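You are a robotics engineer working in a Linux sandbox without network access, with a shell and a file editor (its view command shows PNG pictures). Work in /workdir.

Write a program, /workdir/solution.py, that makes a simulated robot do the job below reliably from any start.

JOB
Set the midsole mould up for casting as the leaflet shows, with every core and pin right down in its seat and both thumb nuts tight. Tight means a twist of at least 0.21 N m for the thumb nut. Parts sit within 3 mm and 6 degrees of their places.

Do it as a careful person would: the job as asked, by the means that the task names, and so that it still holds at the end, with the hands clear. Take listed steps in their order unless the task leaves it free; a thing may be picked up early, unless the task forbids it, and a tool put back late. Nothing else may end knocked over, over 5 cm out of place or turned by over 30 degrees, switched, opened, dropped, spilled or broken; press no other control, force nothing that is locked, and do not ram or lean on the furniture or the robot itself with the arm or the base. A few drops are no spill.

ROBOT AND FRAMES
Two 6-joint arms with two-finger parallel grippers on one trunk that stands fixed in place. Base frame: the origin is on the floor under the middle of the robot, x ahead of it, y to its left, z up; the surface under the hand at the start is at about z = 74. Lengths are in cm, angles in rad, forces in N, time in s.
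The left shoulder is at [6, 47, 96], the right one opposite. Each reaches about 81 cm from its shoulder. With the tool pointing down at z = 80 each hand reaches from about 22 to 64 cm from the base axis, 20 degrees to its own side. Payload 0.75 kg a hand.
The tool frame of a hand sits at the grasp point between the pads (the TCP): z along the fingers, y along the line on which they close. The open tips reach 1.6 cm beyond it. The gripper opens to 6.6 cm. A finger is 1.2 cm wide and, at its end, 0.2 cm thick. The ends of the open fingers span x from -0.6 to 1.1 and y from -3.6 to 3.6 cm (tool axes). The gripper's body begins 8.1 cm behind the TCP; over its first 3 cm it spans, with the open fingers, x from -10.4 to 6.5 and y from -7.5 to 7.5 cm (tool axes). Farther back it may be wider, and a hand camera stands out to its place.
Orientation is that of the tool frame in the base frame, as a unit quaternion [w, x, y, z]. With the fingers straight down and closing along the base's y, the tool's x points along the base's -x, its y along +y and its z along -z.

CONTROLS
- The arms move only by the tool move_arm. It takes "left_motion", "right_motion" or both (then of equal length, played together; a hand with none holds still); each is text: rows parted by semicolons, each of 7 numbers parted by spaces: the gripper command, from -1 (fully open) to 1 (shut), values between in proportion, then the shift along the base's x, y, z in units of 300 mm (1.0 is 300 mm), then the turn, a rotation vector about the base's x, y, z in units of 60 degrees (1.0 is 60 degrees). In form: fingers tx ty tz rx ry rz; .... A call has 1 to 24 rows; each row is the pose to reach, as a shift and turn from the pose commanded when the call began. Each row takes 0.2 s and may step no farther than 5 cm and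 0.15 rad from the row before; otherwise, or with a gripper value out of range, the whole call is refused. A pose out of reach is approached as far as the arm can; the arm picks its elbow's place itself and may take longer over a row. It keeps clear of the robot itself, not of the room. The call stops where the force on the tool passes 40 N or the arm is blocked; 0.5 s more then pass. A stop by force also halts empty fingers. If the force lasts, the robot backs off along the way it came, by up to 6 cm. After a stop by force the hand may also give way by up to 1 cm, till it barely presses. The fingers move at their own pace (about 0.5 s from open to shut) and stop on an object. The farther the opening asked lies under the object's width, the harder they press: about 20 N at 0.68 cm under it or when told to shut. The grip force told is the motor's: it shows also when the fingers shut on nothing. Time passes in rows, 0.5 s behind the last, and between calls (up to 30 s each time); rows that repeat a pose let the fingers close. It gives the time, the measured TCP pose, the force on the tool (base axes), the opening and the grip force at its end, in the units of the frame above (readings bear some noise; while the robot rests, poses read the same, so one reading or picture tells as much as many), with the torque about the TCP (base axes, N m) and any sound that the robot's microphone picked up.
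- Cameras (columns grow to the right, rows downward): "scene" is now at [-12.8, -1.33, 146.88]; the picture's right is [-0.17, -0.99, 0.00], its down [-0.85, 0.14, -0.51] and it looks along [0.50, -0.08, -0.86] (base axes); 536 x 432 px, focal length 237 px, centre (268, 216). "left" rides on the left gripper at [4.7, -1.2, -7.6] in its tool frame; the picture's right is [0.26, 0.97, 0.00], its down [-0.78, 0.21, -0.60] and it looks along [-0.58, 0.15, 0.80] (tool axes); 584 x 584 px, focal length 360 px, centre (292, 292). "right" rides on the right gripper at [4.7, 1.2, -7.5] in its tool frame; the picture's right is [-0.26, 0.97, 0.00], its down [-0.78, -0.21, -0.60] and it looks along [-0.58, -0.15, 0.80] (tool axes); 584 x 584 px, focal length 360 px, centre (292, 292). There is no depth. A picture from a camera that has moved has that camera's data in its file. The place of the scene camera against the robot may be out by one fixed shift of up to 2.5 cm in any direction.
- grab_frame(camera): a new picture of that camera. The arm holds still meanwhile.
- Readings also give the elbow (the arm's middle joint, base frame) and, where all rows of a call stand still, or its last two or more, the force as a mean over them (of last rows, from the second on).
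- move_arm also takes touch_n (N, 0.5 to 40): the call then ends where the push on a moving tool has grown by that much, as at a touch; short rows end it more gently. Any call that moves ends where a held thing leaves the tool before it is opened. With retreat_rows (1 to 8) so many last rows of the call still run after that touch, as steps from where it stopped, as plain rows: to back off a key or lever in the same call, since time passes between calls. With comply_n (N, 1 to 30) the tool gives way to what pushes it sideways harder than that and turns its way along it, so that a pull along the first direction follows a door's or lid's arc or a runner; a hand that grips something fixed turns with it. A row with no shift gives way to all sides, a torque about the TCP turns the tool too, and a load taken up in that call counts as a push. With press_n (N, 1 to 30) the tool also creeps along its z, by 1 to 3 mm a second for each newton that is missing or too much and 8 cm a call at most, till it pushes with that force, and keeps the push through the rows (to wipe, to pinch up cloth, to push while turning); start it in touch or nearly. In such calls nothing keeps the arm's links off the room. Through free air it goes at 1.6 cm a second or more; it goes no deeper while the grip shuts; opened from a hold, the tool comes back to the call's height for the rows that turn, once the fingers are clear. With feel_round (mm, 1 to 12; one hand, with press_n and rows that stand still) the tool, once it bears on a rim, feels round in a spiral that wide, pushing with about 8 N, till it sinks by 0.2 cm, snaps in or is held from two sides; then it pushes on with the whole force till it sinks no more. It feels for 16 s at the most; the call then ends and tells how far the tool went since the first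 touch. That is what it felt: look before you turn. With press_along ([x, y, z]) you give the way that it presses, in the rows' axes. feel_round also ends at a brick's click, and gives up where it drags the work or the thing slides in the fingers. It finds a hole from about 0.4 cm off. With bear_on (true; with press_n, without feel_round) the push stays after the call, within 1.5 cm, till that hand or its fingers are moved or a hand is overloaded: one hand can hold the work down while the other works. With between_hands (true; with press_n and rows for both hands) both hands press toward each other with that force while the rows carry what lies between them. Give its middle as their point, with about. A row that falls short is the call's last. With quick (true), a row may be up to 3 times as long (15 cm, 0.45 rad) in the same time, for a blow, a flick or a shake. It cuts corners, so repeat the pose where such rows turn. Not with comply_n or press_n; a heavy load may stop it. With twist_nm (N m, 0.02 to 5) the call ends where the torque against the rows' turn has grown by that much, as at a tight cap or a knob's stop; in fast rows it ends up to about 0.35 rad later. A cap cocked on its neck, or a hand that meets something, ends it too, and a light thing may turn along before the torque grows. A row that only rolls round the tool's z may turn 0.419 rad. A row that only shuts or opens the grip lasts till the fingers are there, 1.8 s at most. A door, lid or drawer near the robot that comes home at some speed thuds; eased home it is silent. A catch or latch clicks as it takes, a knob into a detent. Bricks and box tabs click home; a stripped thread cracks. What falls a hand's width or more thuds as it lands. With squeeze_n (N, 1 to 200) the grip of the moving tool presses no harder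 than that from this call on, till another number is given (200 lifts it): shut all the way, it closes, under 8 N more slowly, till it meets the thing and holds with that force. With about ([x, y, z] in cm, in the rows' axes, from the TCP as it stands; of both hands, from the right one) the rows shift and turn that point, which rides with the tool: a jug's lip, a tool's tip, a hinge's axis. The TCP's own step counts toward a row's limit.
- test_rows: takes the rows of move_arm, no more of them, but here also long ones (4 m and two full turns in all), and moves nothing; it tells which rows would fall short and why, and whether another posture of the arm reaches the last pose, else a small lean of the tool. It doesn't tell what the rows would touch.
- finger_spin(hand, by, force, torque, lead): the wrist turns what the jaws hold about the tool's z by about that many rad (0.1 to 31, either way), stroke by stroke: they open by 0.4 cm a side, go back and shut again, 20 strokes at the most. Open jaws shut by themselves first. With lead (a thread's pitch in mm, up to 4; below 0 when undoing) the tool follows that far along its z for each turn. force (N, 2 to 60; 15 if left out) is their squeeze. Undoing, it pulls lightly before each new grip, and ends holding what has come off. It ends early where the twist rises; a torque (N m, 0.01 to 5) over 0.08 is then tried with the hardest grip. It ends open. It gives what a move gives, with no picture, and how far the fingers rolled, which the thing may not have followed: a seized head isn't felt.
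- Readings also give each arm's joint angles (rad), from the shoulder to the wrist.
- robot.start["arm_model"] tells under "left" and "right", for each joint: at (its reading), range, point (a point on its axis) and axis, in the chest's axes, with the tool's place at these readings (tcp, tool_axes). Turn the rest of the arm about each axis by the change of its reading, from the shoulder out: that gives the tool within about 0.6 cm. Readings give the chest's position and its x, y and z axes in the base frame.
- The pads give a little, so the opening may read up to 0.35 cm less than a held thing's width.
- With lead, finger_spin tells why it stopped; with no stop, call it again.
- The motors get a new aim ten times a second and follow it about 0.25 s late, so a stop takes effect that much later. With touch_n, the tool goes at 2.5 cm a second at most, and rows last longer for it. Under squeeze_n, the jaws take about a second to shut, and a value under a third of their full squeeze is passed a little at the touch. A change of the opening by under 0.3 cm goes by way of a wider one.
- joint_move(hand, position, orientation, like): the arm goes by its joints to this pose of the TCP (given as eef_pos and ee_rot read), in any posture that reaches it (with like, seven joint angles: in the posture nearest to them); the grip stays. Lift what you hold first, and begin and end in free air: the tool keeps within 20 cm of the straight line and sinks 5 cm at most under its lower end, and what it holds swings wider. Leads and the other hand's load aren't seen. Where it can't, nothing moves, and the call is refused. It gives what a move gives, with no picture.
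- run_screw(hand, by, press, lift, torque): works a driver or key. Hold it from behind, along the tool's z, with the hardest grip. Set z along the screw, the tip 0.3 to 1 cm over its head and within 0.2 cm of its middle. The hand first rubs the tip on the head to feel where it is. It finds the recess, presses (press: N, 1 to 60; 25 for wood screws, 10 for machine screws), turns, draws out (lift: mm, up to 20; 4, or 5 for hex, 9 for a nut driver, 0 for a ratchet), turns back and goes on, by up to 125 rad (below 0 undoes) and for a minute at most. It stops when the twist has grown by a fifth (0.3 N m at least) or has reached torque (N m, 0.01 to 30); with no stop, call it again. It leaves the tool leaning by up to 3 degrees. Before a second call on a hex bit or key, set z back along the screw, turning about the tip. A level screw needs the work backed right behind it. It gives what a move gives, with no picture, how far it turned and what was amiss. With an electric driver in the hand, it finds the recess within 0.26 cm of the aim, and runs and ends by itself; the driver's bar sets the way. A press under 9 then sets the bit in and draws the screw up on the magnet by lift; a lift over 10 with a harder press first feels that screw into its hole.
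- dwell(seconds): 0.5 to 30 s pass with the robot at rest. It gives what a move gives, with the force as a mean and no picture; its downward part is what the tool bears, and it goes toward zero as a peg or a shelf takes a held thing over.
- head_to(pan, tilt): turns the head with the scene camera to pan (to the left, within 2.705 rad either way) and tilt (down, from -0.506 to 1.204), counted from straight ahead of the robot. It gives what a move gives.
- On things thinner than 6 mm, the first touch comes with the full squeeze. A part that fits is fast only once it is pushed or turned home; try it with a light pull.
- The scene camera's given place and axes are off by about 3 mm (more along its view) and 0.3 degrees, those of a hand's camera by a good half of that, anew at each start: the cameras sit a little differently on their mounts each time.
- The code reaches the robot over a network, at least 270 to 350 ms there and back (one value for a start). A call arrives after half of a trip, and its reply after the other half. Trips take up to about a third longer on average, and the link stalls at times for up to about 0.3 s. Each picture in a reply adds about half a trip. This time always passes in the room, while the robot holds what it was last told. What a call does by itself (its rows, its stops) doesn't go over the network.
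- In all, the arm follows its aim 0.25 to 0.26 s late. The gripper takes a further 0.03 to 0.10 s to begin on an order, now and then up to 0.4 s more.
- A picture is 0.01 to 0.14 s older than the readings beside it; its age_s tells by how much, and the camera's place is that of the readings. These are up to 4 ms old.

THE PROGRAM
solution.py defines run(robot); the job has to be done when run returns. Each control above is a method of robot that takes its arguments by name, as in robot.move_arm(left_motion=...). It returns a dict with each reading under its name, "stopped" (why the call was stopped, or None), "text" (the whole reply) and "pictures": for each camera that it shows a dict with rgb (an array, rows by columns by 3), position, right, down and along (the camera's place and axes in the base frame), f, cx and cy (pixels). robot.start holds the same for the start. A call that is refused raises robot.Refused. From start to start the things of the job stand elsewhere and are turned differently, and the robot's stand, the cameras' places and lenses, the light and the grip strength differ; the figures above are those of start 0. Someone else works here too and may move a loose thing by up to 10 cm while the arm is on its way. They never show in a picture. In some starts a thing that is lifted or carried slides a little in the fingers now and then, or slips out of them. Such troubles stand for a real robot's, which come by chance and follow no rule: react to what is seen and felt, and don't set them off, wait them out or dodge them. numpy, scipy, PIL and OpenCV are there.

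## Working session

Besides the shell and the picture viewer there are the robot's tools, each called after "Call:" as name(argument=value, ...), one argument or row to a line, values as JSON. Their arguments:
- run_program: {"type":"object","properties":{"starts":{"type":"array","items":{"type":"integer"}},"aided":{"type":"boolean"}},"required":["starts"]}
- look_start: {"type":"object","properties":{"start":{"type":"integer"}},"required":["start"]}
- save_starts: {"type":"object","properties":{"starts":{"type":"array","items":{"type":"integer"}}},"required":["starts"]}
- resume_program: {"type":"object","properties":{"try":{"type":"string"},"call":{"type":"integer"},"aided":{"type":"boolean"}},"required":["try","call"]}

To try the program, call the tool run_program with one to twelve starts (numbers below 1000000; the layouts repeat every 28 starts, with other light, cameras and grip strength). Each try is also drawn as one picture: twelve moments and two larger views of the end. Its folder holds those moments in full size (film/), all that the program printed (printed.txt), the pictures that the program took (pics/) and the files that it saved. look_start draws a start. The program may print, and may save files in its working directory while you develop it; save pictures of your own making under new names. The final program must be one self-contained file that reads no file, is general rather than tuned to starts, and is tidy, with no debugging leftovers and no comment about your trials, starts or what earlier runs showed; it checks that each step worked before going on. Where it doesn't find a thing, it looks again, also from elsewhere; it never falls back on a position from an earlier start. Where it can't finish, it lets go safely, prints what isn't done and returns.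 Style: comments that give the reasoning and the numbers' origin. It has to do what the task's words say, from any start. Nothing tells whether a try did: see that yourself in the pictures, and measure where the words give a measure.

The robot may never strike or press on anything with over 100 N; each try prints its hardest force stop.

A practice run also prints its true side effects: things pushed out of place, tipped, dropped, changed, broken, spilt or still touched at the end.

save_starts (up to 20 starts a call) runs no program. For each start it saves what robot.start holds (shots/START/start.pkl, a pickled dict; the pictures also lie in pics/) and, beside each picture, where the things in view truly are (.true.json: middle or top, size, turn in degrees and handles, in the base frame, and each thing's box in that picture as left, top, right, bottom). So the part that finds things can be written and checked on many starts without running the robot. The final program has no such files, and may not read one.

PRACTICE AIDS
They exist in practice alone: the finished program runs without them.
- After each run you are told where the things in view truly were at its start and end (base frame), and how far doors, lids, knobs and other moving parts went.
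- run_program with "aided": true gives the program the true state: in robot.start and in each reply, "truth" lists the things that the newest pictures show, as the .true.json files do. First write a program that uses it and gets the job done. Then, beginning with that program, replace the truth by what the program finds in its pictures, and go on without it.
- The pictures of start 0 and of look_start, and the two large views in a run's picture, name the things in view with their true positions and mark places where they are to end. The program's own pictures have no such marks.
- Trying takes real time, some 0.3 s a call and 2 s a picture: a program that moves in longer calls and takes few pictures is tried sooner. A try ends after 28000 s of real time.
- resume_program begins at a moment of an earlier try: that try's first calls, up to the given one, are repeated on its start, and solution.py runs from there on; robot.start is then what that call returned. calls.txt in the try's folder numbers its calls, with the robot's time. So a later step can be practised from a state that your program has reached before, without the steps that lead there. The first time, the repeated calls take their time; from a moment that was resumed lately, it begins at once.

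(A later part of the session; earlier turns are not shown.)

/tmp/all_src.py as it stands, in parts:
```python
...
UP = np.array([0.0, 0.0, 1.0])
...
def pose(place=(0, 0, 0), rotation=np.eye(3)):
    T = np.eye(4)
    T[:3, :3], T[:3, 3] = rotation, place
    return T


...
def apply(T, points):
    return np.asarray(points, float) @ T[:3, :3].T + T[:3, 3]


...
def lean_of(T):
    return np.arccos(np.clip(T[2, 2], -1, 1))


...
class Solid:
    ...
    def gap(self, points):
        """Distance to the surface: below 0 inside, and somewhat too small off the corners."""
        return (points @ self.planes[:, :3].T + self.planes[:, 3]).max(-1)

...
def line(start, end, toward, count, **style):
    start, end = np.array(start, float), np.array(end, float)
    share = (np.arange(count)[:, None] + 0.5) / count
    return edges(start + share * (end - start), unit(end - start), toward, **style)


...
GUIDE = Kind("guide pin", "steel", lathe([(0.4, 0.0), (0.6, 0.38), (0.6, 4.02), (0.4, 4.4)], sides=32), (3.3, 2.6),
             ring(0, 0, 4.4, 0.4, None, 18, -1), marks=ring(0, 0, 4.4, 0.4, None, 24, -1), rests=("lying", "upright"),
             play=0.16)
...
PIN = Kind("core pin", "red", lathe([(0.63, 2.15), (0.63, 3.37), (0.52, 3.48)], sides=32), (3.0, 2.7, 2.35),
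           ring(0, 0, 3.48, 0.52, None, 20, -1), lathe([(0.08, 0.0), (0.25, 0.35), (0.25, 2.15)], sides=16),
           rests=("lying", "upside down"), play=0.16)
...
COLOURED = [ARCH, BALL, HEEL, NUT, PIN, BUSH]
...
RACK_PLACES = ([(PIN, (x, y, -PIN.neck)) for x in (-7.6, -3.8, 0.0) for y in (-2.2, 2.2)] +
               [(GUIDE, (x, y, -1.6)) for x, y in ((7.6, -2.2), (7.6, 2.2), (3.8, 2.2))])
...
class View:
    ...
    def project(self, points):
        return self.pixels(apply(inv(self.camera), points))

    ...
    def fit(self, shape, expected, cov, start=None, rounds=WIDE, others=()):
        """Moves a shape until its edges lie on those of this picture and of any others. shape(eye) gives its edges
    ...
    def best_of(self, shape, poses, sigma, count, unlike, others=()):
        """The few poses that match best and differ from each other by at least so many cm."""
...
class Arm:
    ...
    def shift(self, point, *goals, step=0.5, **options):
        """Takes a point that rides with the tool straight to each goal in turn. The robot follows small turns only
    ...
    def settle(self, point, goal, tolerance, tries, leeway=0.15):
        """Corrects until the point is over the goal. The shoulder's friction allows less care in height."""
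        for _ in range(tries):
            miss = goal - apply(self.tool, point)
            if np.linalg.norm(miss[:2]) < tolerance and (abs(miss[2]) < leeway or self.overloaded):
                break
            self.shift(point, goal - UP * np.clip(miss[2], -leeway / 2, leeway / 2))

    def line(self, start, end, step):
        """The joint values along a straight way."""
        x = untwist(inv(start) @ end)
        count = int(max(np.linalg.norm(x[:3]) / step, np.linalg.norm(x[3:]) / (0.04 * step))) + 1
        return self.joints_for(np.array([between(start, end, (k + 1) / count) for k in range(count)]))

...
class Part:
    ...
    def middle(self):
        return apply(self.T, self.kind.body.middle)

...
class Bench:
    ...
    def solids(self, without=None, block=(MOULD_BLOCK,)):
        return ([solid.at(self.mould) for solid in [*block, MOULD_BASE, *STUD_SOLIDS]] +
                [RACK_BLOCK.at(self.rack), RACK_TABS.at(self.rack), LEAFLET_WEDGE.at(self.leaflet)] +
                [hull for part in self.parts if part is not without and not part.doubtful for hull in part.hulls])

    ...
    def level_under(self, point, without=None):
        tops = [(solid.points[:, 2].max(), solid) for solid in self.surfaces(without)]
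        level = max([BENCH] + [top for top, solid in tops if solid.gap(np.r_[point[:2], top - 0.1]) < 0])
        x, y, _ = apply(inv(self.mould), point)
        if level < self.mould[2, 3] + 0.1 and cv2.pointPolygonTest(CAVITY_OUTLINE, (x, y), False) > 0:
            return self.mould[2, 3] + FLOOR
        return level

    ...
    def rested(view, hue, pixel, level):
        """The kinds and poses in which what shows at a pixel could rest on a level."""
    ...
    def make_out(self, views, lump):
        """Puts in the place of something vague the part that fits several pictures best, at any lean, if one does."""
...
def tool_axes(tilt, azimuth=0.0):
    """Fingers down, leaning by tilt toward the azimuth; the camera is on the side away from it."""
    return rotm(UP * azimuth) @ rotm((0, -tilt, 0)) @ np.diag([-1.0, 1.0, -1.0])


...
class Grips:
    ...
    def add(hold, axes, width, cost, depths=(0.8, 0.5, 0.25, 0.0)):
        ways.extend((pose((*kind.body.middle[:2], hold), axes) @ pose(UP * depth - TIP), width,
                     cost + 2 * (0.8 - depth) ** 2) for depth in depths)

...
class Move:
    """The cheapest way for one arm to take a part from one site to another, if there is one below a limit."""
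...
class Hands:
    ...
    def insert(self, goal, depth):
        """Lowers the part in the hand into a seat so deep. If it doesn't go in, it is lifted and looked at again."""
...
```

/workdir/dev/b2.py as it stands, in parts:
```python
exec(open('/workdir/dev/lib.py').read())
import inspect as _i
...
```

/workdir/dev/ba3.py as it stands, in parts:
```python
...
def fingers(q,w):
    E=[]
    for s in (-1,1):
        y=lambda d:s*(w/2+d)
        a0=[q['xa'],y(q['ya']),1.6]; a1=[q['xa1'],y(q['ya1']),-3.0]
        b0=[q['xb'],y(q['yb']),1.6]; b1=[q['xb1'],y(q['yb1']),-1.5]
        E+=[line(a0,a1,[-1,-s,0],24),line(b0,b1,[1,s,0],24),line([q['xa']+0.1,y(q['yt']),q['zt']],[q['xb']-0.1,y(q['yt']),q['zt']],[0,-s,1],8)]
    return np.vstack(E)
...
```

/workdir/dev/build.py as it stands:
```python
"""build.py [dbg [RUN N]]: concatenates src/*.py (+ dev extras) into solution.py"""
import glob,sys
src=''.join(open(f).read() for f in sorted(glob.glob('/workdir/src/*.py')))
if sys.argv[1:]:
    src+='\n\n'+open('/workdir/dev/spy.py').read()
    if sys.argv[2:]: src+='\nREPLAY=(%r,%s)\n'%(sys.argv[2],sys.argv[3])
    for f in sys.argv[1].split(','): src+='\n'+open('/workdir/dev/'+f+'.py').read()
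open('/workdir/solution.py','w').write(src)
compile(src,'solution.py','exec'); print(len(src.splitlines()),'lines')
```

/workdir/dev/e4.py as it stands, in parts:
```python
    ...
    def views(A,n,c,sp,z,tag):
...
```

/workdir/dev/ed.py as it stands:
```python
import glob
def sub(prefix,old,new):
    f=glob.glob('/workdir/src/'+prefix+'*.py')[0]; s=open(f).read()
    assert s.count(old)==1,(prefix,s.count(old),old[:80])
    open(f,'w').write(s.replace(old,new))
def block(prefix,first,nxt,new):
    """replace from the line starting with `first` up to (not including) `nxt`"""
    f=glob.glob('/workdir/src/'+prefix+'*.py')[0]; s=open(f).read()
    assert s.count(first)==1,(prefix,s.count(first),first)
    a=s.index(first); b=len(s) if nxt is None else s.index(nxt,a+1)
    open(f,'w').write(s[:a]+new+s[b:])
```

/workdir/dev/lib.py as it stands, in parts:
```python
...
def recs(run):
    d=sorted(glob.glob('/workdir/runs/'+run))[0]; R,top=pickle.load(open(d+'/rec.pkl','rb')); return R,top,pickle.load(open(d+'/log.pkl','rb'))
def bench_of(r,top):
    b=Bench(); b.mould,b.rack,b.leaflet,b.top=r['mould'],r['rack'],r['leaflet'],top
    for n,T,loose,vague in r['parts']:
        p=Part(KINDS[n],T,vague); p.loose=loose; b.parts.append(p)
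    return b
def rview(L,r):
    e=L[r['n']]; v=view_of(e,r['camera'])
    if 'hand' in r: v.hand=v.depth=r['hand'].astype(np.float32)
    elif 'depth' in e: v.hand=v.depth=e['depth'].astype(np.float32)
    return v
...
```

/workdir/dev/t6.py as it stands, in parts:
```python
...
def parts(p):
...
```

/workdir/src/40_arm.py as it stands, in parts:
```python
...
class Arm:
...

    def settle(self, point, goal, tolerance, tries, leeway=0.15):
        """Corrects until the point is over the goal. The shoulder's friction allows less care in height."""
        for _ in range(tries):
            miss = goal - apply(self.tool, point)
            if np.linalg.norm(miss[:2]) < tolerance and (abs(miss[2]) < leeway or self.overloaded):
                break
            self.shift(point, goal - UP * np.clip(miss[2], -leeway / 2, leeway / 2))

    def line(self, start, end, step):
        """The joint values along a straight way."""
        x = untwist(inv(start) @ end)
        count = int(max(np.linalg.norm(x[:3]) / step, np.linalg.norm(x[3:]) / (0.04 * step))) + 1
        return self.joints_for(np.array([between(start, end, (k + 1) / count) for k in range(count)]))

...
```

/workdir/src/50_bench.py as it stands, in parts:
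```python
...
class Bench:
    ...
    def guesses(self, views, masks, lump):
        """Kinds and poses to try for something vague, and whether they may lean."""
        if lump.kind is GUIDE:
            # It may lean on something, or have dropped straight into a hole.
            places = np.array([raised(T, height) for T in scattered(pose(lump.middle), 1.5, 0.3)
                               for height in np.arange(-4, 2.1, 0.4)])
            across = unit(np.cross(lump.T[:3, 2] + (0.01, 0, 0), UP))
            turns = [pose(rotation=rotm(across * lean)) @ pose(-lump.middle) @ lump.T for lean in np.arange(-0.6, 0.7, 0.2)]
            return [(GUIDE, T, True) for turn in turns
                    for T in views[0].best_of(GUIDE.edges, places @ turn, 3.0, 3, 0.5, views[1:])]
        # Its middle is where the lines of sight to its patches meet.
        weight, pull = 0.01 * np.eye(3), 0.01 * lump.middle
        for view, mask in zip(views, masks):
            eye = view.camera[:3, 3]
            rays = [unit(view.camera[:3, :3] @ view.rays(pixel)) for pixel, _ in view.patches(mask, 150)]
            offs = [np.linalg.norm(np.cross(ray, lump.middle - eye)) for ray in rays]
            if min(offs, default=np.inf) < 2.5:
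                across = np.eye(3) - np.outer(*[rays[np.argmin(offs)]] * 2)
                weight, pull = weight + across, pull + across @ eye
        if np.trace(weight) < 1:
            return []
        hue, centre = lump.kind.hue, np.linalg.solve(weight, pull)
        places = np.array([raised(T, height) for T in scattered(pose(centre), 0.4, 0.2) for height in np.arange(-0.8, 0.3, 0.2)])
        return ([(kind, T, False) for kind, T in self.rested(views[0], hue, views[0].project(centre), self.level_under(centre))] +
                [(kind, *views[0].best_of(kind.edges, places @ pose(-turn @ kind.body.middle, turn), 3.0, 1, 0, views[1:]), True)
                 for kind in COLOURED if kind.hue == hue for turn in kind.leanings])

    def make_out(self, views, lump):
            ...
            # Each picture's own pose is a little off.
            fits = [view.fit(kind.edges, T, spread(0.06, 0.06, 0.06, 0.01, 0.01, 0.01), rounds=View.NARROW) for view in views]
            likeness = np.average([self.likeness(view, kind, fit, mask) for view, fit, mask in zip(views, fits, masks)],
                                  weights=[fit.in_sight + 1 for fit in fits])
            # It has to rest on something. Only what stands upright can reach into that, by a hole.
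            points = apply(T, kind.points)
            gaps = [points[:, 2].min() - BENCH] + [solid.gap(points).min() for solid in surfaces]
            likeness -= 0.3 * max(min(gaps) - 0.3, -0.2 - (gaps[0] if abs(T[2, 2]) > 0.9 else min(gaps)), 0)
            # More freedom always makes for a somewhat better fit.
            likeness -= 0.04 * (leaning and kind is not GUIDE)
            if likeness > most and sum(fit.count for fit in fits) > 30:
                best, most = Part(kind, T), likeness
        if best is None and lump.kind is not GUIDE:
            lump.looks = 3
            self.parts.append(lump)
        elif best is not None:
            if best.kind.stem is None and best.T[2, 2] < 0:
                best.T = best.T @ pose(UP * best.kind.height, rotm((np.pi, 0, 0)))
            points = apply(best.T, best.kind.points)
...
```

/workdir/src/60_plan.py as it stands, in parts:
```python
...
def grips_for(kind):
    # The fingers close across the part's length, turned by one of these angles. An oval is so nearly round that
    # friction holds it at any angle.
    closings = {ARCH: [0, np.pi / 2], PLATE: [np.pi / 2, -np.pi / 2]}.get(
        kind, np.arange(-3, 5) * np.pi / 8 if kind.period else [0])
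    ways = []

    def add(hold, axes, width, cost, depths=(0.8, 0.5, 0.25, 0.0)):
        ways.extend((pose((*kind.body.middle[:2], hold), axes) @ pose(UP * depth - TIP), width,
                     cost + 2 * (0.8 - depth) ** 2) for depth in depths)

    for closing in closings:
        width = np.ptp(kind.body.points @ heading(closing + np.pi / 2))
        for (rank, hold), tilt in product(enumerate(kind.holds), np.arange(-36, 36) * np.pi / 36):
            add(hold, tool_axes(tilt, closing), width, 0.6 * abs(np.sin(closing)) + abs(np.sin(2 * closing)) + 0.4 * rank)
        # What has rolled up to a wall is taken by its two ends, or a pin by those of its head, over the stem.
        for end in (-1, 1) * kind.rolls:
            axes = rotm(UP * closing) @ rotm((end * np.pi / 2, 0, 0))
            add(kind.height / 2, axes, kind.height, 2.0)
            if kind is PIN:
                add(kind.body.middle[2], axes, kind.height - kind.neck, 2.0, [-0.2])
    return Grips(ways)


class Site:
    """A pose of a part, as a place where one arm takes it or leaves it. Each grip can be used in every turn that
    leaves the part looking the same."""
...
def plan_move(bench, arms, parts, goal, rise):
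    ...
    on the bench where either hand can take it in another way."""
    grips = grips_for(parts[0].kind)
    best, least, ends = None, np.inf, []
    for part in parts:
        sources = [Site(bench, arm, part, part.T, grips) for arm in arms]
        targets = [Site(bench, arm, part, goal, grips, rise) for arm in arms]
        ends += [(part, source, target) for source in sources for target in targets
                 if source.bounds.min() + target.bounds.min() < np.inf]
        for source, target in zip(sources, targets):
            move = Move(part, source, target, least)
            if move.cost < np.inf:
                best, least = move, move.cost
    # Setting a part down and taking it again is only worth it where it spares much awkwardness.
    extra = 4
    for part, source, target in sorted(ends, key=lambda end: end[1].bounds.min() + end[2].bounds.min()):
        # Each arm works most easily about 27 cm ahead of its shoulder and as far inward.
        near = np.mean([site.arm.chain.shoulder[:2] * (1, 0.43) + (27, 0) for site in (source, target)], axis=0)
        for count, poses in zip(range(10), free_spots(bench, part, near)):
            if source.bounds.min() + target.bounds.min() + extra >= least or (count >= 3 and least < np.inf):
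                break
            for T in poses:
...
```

```bash
cd /workdir; cp -r src old/src029; cat > /tmp/e.py <<'E'
import sys; sys.path.insert(0,'/workdir/dev')
from ed import *
block('40','    def settle(self','    def line(self','''    def settle(self, point, goal, tolerance, tries, leeway=0.15):
        """Corrects until the point is over the goal. The shoulder's friction allows less care in height. A joint that
        sticks can make a miss worse, so after so many tries it goes on only until the miss is within twice that."""
        for ease in [1] * tries + [2] * 3:
            miss = goal - apply(self.tool, point)
            if np.linalg.norm(miss[:2]) < ease * tolerance and (abs(miss[2]) < ease * leeway or self.overloaded):
                break
            self.shift(point, goal - UP * np.clip(miss[2], -leeway / 2, leeway / 2))

''')
sub('60','''                add(kind.body.middle[2], axes, kind.height - kind.neck, 2.0, [-0.2])
''','''                add(kind.body.middle[2], axes, kind.height - kind.neck, 2.0, [-0.2])
    if kind is PIN:
        # A steep hand reaches well past the axis of so short a head only across its top.
        for tilt in np.arange(5, 13) * np.pi / 36:
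            add(3.3, tool_axes(tilt), kind.width, 0.4, [0.5])
''')
sub('50','''        return ([(kind, T, False) for kind, T in self.rested(views[0], hue, views[0].project(centre), self.level_under(centre))] +
                [(kind, *views[0].best_of(kind.edges, places @ pose(-turn @ kind.body.middle, turn), 3.0, 1, 0, views[1:]), True)
                 for kind in COLOURED if kind.hue == hue for turn in kind.leanings])
''','''        level = list(self.rested(views[0], hue, views[0].project(centre), self.level_under(centre)))
        level += [(kind, self.rack @ pose(place)) for kind, place in RACK_PLACES
                  if kind.hue == hue and np.linalg.norm(apply(self.rack, place + kind.body.middle) - centre) < 1.5]
        leaning = [(kind, *views[0].best_of(kind.edges, places @ pose(-turn @ kind.body.middle, turn), 3.0, 1, 0, views[1:]))
                   for kind in COLOURED if kind.hue == hue for turn in kind.leanings]
        return [(*guess, False) for guess in level] + [(*guess, True) for guess in leaning]
''')
sub('50','''            # More freedom always makes for a somewhat better fit.
            likeness -= 0.04 * (leaning and kind is not GUIDE)
''','''            # More freedom always makes for a somewhat better fit, so a lean counts less where nothing props it up.
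            propped = abs(T[2, 2]) < 0.9 and sum(gap < 0.5 for gap in gaps) > 1
            likeness -= (0.005 if propped else 0.04) * (leaning and kind is not GUIDE)
''')
E
python3 /tmp/e.py; python3 dev/b2.py 029_start49 0 1 2>&1 | grep case; python3 dev/b2.py 029_start39 0 1 2>&1 | tail -20; ls runs/*/rec.pkl
```

```text
case 0 781 something red [ 42.971 -24.804  75.   ] -> core pin 102 [ 43.06  -24.694  74.729]
case 1 892 something red [ 49.971 -11.425  79.619] -> core pin 180 [ 49.659 -12.386  79.284]
[(935, 'something red'), (964, 'something red')]
case 0 935 something red [ 60.697 -35.89   77.4  ] -> core pin 0 [ 60.53  -35.909  77.037]
   0.738 False core pin [0.85, 0.82, 0.78] [0.56, 0.87, 0.58] 0 [ 60.52 -35.91  74.22]
   0.733 True core pin [0.81, 0.8, 0.79] [0.56, 0.87, 0.59] 2 [ 60.58 -35.84  74.18]
   0.729 True core pin [0.82, 0.8, 0.77] [0.57, 0.87, 0.58] 3 [ 60.53 -36.07  74.19]
   0.727 True core pin [0.83, 0.84, 0.72] [0.57, 0.85, 0.58] 3 [ 60.43 -35.99  74.19]
   0.709 True core pin [0.79, 0.79, 0.7] [0.57, 0.86, 0.58] 4 [ 60.46 -36.13  74.19]
   0.738 False core pin [0.85, 0.82, 0.78] [0.56, 0.87, 0.58] 0 [ 60.52 -35.91  74.22]
   0.582 False core pin [0.58, 0.66, 0.3] [0.58, 0.89, 0.59] 180 [ 60.49 -35.87  79.82]
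   0.455 False core pin [0.53, 0.18, 0.14] [0.54, 0.79, 0.57] 90 [ 58.52 -33.93  77.04]
case 1 964 something red [ 60.445 -32.089  77.4  ] -> core pin 0 [ 60.628 -32.101  77.051]
   0.712 True core pin [0.69, 1.0, 0.65] [0.61, 0.81, 0.58] 21 [ 61.77 -32.18  74.38]
   0.71 True core pin [0.85, 0.82, 0.83] [0.56, 0.66, 0.55] 0 [ 60.65 -32.09  74.23]
   0.708 True core pin [0.86, 0.8, 0.83] [0.55, 0.66, 0.55] 1 [ 60.59 -32.08  74.23]
   0.704 False core pin [0.83, 0.81, 0.83] [0.55, 0.67, 0.55] 0 [ 60.64 -32.1   74.25]
   0.687 True core pin [0.82, 0.84, 0.71] [0.56, 0.66, 0.54] 3 [ 60.57 -32.24  74.24]
   0.704 False core pin [0.83, 0.81, 0.83] [0.55, 0.67, 0.55] 0 [ 60.64 -32.1   74.25]
   0.57 False core pin [0.59, 0.59, 0.45] [0.57, 0.68, 0.55] 180 [ 60.61 -32.07  79.84]
   0.425 False core pin [0.55, 0.21, 0.21] [0.55, 0.58, 0.49] 90 [ 62.72 -33.99  76.99]
runs/027_start11/rec.pkl
runs/027_start12/rec.pkl
runs/027_start16/rec.pkl
runs/027_start20/rec.pkl
runs/027_start21/rec.pkl
runs/027_start24/rec.pkl
runs/027_start26/rec.pkl
runs/027_start27/rec.pkl
runs/027_start3/rec.pkl
runs/027_start4/rec.pkl
runs/027_start5/rec.pkl
runs/027_start8/rec.pkl
runs/028_start20/rec.pkl
runs/028_start21/rec.pkl
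runs/028_start27/rec.pkl
runs/028_start7/rec.pkl
runs/028_start8/rec.pkl
runs/029_start39/rec.pkl
runs/029_start49/rec.pkl
```

```bash
cd /workdir; cat > dev/b8.py <<'E'
exec(open('/workdir/dev/lib.py').read())
for run in sys.argv[1:]:
    R,top,L=recs(run); seen=0
    for r in [r for r in R if r['what']=='make_out'][:4]:
        b=bench_of(r,top); lump=b.parts[r['index']]; old=list(b.parts)
        V=[rview(L,v) for v in r['views']]; b.make_out(V,lump); p=b.parts[-1]
        T=L[r['views'][-1]['n']]['out'].get('truth'); T=T['things'] if isinstance(T,dict) else T
        ts=[t for t in T if t['name']==p.kind.name]
        t=min(ts,key=lambda t:np.linalg.norm(np.array(t['centre'])-p.middle)) if ts else None
        print(run,r['n'],lump.kind.name,'->',(p.kind.name,round(np.degrees(lean_of(p.T))),p.middle.round(1)) if p not in old else None,'TRUE',t and (t['tilt'],t['centre']),flush=True)
E
ls runs/*/rec.pkl | cut -d/ -f2 | grep -v 029 | OMP_NUM_THREADS=1 timeout 560 xargs -P2 -n3 python3 dev/b8.py 2>&1 | sort
```

```text
028_start20 654 something red -> ('core pin', 78, array([ 40.8, -23. ,  74.8])) TRUE (90, [39.5, -24.0, 74.6])
028_start21 753 something red -> ('core pin', 90, array([ 43.1, -22.4,  74.6])) TRUE (104, [42.3, -22.6, 75.0])
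028_start21 767 something red -> ('core pin', 90, array([ 43.1, -22.4,  74.6])) TRUE (104, [42.3, -22.6, 75.0])
028_start21 781 something red -> ('core pin', 91, array([ 43.1, -22.4,  74.6])) TRUE (104, [42.3, -22.6, 75.0])
028_start21 795 something red -> ('core pin', 90, array([ 43.1, -22.4,  74.6])) TRUE (104, [42.3, -22.6, 75.0])
028_start27 191 guide pin -> None TRUE None
028_start27 199 guide pin -> None TRUE None
028_start27 207 guide pin -> None TRUE None
028_start27 222 guide pin -> None TRUE None
028_start7 517 thumb nut -> None TRUE (0, [42.0, 13.4, 74.7])
028_start7 544 sprue bush -> ('sprue bush', 0, array([ 36.2, -37.1,  75.5])) TRUE (0, [35.9, -35.8, 75.1])
028_start7 551 something brass -> None TRUE None
028_start8 799 something red -> ('core pin', 7, array([ 54.2, -27.8,  76.8])) TRUE (5, [54.2, -27.4, 75.9])
028_start8 806 something red -> ('core pin', 0, array([ 61.2, -32.6,  77.1])) TRUE (0, [61.1, -32.2, 76.0])
```

```bash
cd /workdir; python3 dev/b2.py 028_start7 0 2>&1 | tail -9;  sed -E 's/ +/ /g' runs/028_start7/trace.txt | cut -c1-150 | grep -v learn | awk '$1>505 && $1<560' | head -40; python3 dev/b2.py 028_start21 0 2>&1 | tail -9; python3 dev/b2.py 028_start20 0 2>&1 | tail -9
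```

```text
case 0 517 thumb nut [41.89  12.059 74.935] -> thumb nut 0 [41.89  12.059 74.935]
   0.545 True thumb nut [0.32, 0.66, 0.16] [0.77, 0.83, 0.6] 30 [42.19 11.62 74.26]
   0.544 True thumb nut [0.38, 0.38, 0.29] [0.75, 0.79, 0.64] 149 [41.78 12.66 76.24]
   0.531 True thumb nut [0.31, 0.53, 0.1] [0.79, 0.82, 0.64] 118 [40.84 12.17 75.75]
   0.528 True sprue bush [0.41, 0.41, 0.26] [0.71, 0.76, 0.62] 121 [41.38 13.28 76.29]
   0.526 True sprue bush [0.35, 0.38, 0.26] [0.73, 0.77, 0.67] 112 [40.87 13.13 76.11]
   0.501 False thumb nut [0.76, 0.09, 0.07] [0.84, 0.69, 0.51] 0 [41.93 11.69 73.95]
   0.495 False thumb nut [0.26, 0.42, 0.15] [0.76, 0.79, 0.59] 90 [40.77 12.45 75.47]
   0.49 False thumb nut [0.29, 0.29, 0.29] [0.61, 0.72, 0.73] 90 [40.48 12.13 75.44]
 509 1101 settle [-1.3 1.8 3.5] -> [ 2.5 -0.5 3.9] 3 F [-2.5 -4.6 0.4]
 511 1104 SETBACK in take : the fingers didn't close on the thumb nut
 511 1104 recover
 513 1108 views of [41.9 12.1 74.9] (14, [(0.7, -0.9), (0.3, 0.0), (0.7, 0.9)])
 521 0 make_out thumb nut [41.9 12.1 74.9] views [517, 519, 521]
 521 0 overview
 524 0 gone thumb nut [41.9 12.1 73.9]
 524 0 new something brass [42.2 12.4 74. ] yaw 0 lean 0 
 524 0 views of [54.8 -7.8 75.8] (21, [(0.4, 0.0)])
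 526 0 views of [45.2 -1.4 79.6] (21, [(0.4, 0.0)])
 528 0 views of [ 54.8 -14.2 75.8] (21, [(0.4, 0.0)])
 530 0 views of [ 45.2 -17.4 79.6] (21, [(0.4, 0.0)])
 532 0 views of [ 54.8 -30.2 75. ] (21, [(0.4, 0.0)])
 534 0 views of [ 74. -27. 75.] (21, [(0.4, 0.0)])
 536 0 views of [67.6 17.8 75. ] (21, [(0.4, 0.0)])
 539 0 views of [ 54.8 -46.2 75. ] (21, [(0.4, 0.0)])
 542 0 views of [ 36.2 -37.1 75.5] (14, [(0.7, -0.9), (0.3, 0.0), (0.7, 0.9)])
 548 0 make_out sprue bush [ 36.2 -37.1 75.5] views [544, 546, 548]
 548 0 gone sprue bush [ 36.2 -37.1 74. ]
 548 0 new sprue bush [ 36.2 -37.1 74. ] yaw -1 lean 0 TRUE [35.9, -35.8, 75.1] y-176 t0
 548 0 views of [42.2 12.4 75. ] (14, [(0.7, -0.9), (0.3, 0.0), (0.7, 0.9)])
 555 0 make_out something brass [42.2 12.4 75. ] views [551, 553, 555]
 555 0 views of [48.4 -7.8 79.6] (21, [(0.4, 0.0)])
 557 0 views of [51.6 -7.8 79.6] (21, [(0.4, 0.0)])
case 0 753 something red [ 43.047 -22.537  75.   ] -> core pin 90 [ 43.13  -22.435  74.63 ]
   0.757 False core pin [0.86, 0.77, 0.61] [0.75, 0.78, 0.78] 90 [ 42.08 -19.87  74.67]
   0.752 True core pin [0.85, 0.84, 0.55] [0.73, 0.75, 0.78] 91 [ 41.93 -19.88  74.84]
   0.747 True core pin [0.99, 0.78, 0.46] [0.72, 0.67, 0.88] 109 [ 41.56 -20.16  75.81]
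   0.726 False core pin [0.86, 0.72, 0.52] [0.76, 0.78, 0.73] 90 [ 42.09 -19.89  74.66]
   0.711 True core pin [0.82, 0.78, 0.37] [0.71, 0.7, 0.82] 34 [ 43.33 -20.85  72.64]
   0.757 False core pin [0.86, 0.77, 0.61] [0.75, 0.78, 0.78] 90 [ 42.08 -19.87  74.67]
   0.726 False core pin [0.86, 0.72, 0.52] [0.76, 0.78, 0.73] 90 [ 42.09 -19.89  74.66]
   0.587 False core pin [0.55, 0.36, 0.4] [0.74, 0.75, 0.74] 90 [ 44.27 -24.98  74.66]
case 0 654 something red [ 40.642 -23.005  75.   ] -> core pin 78 [ 40.819 -22.967  74.751]
   0.749 True core pin [0.67, 0.62, 0.89] [0.73, 0.83, 0.8] 100 [ 42.56 -25.11  74.97]
   0.743 True core pin [0.77, 0.71, 0.53] [0.78, 0.83, 0.84] 30 [ 42.14 -22.44  72.22]
   0.723 False core pin [0.69, 0.52, 0.85] [0.69, 0.79, 0.84] 90 [ 42.6  -25.04  74.62]
   0.716 False core pin [0.64, 0.54, 0.85] [0.69, 0.79, 0.84] 90 [ 42.64 -25.01  74.62]
   0.714 True core pin [0.68, 0.55, 0.75] [0.75, 0.82, 0.75] 107 [ 42.28 -25.22  75.32]
   0.723 False core pin [0.69, 0.52, 0.85] [0.69, 0.79, 0.84] 90 [ 42.6  -25.04  74.62]
   0.716 False core pin [0.64, 0.54, 0.85] [0.69, 0.79, 0.84] 90 [ 42.64 -25.01  74.62]
   0.689 False core pin [0.82, 0.5, 0.48] [0.7, 0.79, 0.84] 90 [ 38.9  -20.86  74.63]
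```

```bash
cd /workdir; cat > /tmp/e.py <<'E'
import sys; sys.path.insert(0,'/workdir/dev')
from ed import *
sub('50','''            # More freedom always makes for a somewhat better fit, so a lean counts less where nothing props it up.
            propped = abs(T[2, 2]) < 0.9 and sum(gap < 0.5 for gap in gaps) > 1
            likeness -= (0.005 if propped else 0.04) * (leaning and kind is not GUIDE)
''','''            # More freedom always makes for a somewhat better fit.
            likeness -= 0.04 * (leaning and kind is not GUIDE)
''')
sub('60','''        for source, target in zip(sources, targets):
            move = Move(part, source, target, least)
            if move.cost < np.inf:
                best, least = move, move.cost
''','''        # What lies against something may be propped up by 15 degrees, which hardly shows in the fingers. Laid on the
        # open bench, it settles flat.
        dots = apply(part.T, part.kind.dots)
        risk = 8 * (abs(part.T[2, 2]) < 0.7 and min(solid.gap(dots).min() for solid in bench.solids(part)) < 0.5)
        for source, target in zip(sources, targets):
            move = Move(part, source, target, least - risk)
            if move.cost < np.inf:
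                best, least = move, move.cost + risk
''')
E
python3 /tmp/e.py; python3 dev/build.py dbg
```

```text
2584 lines
```

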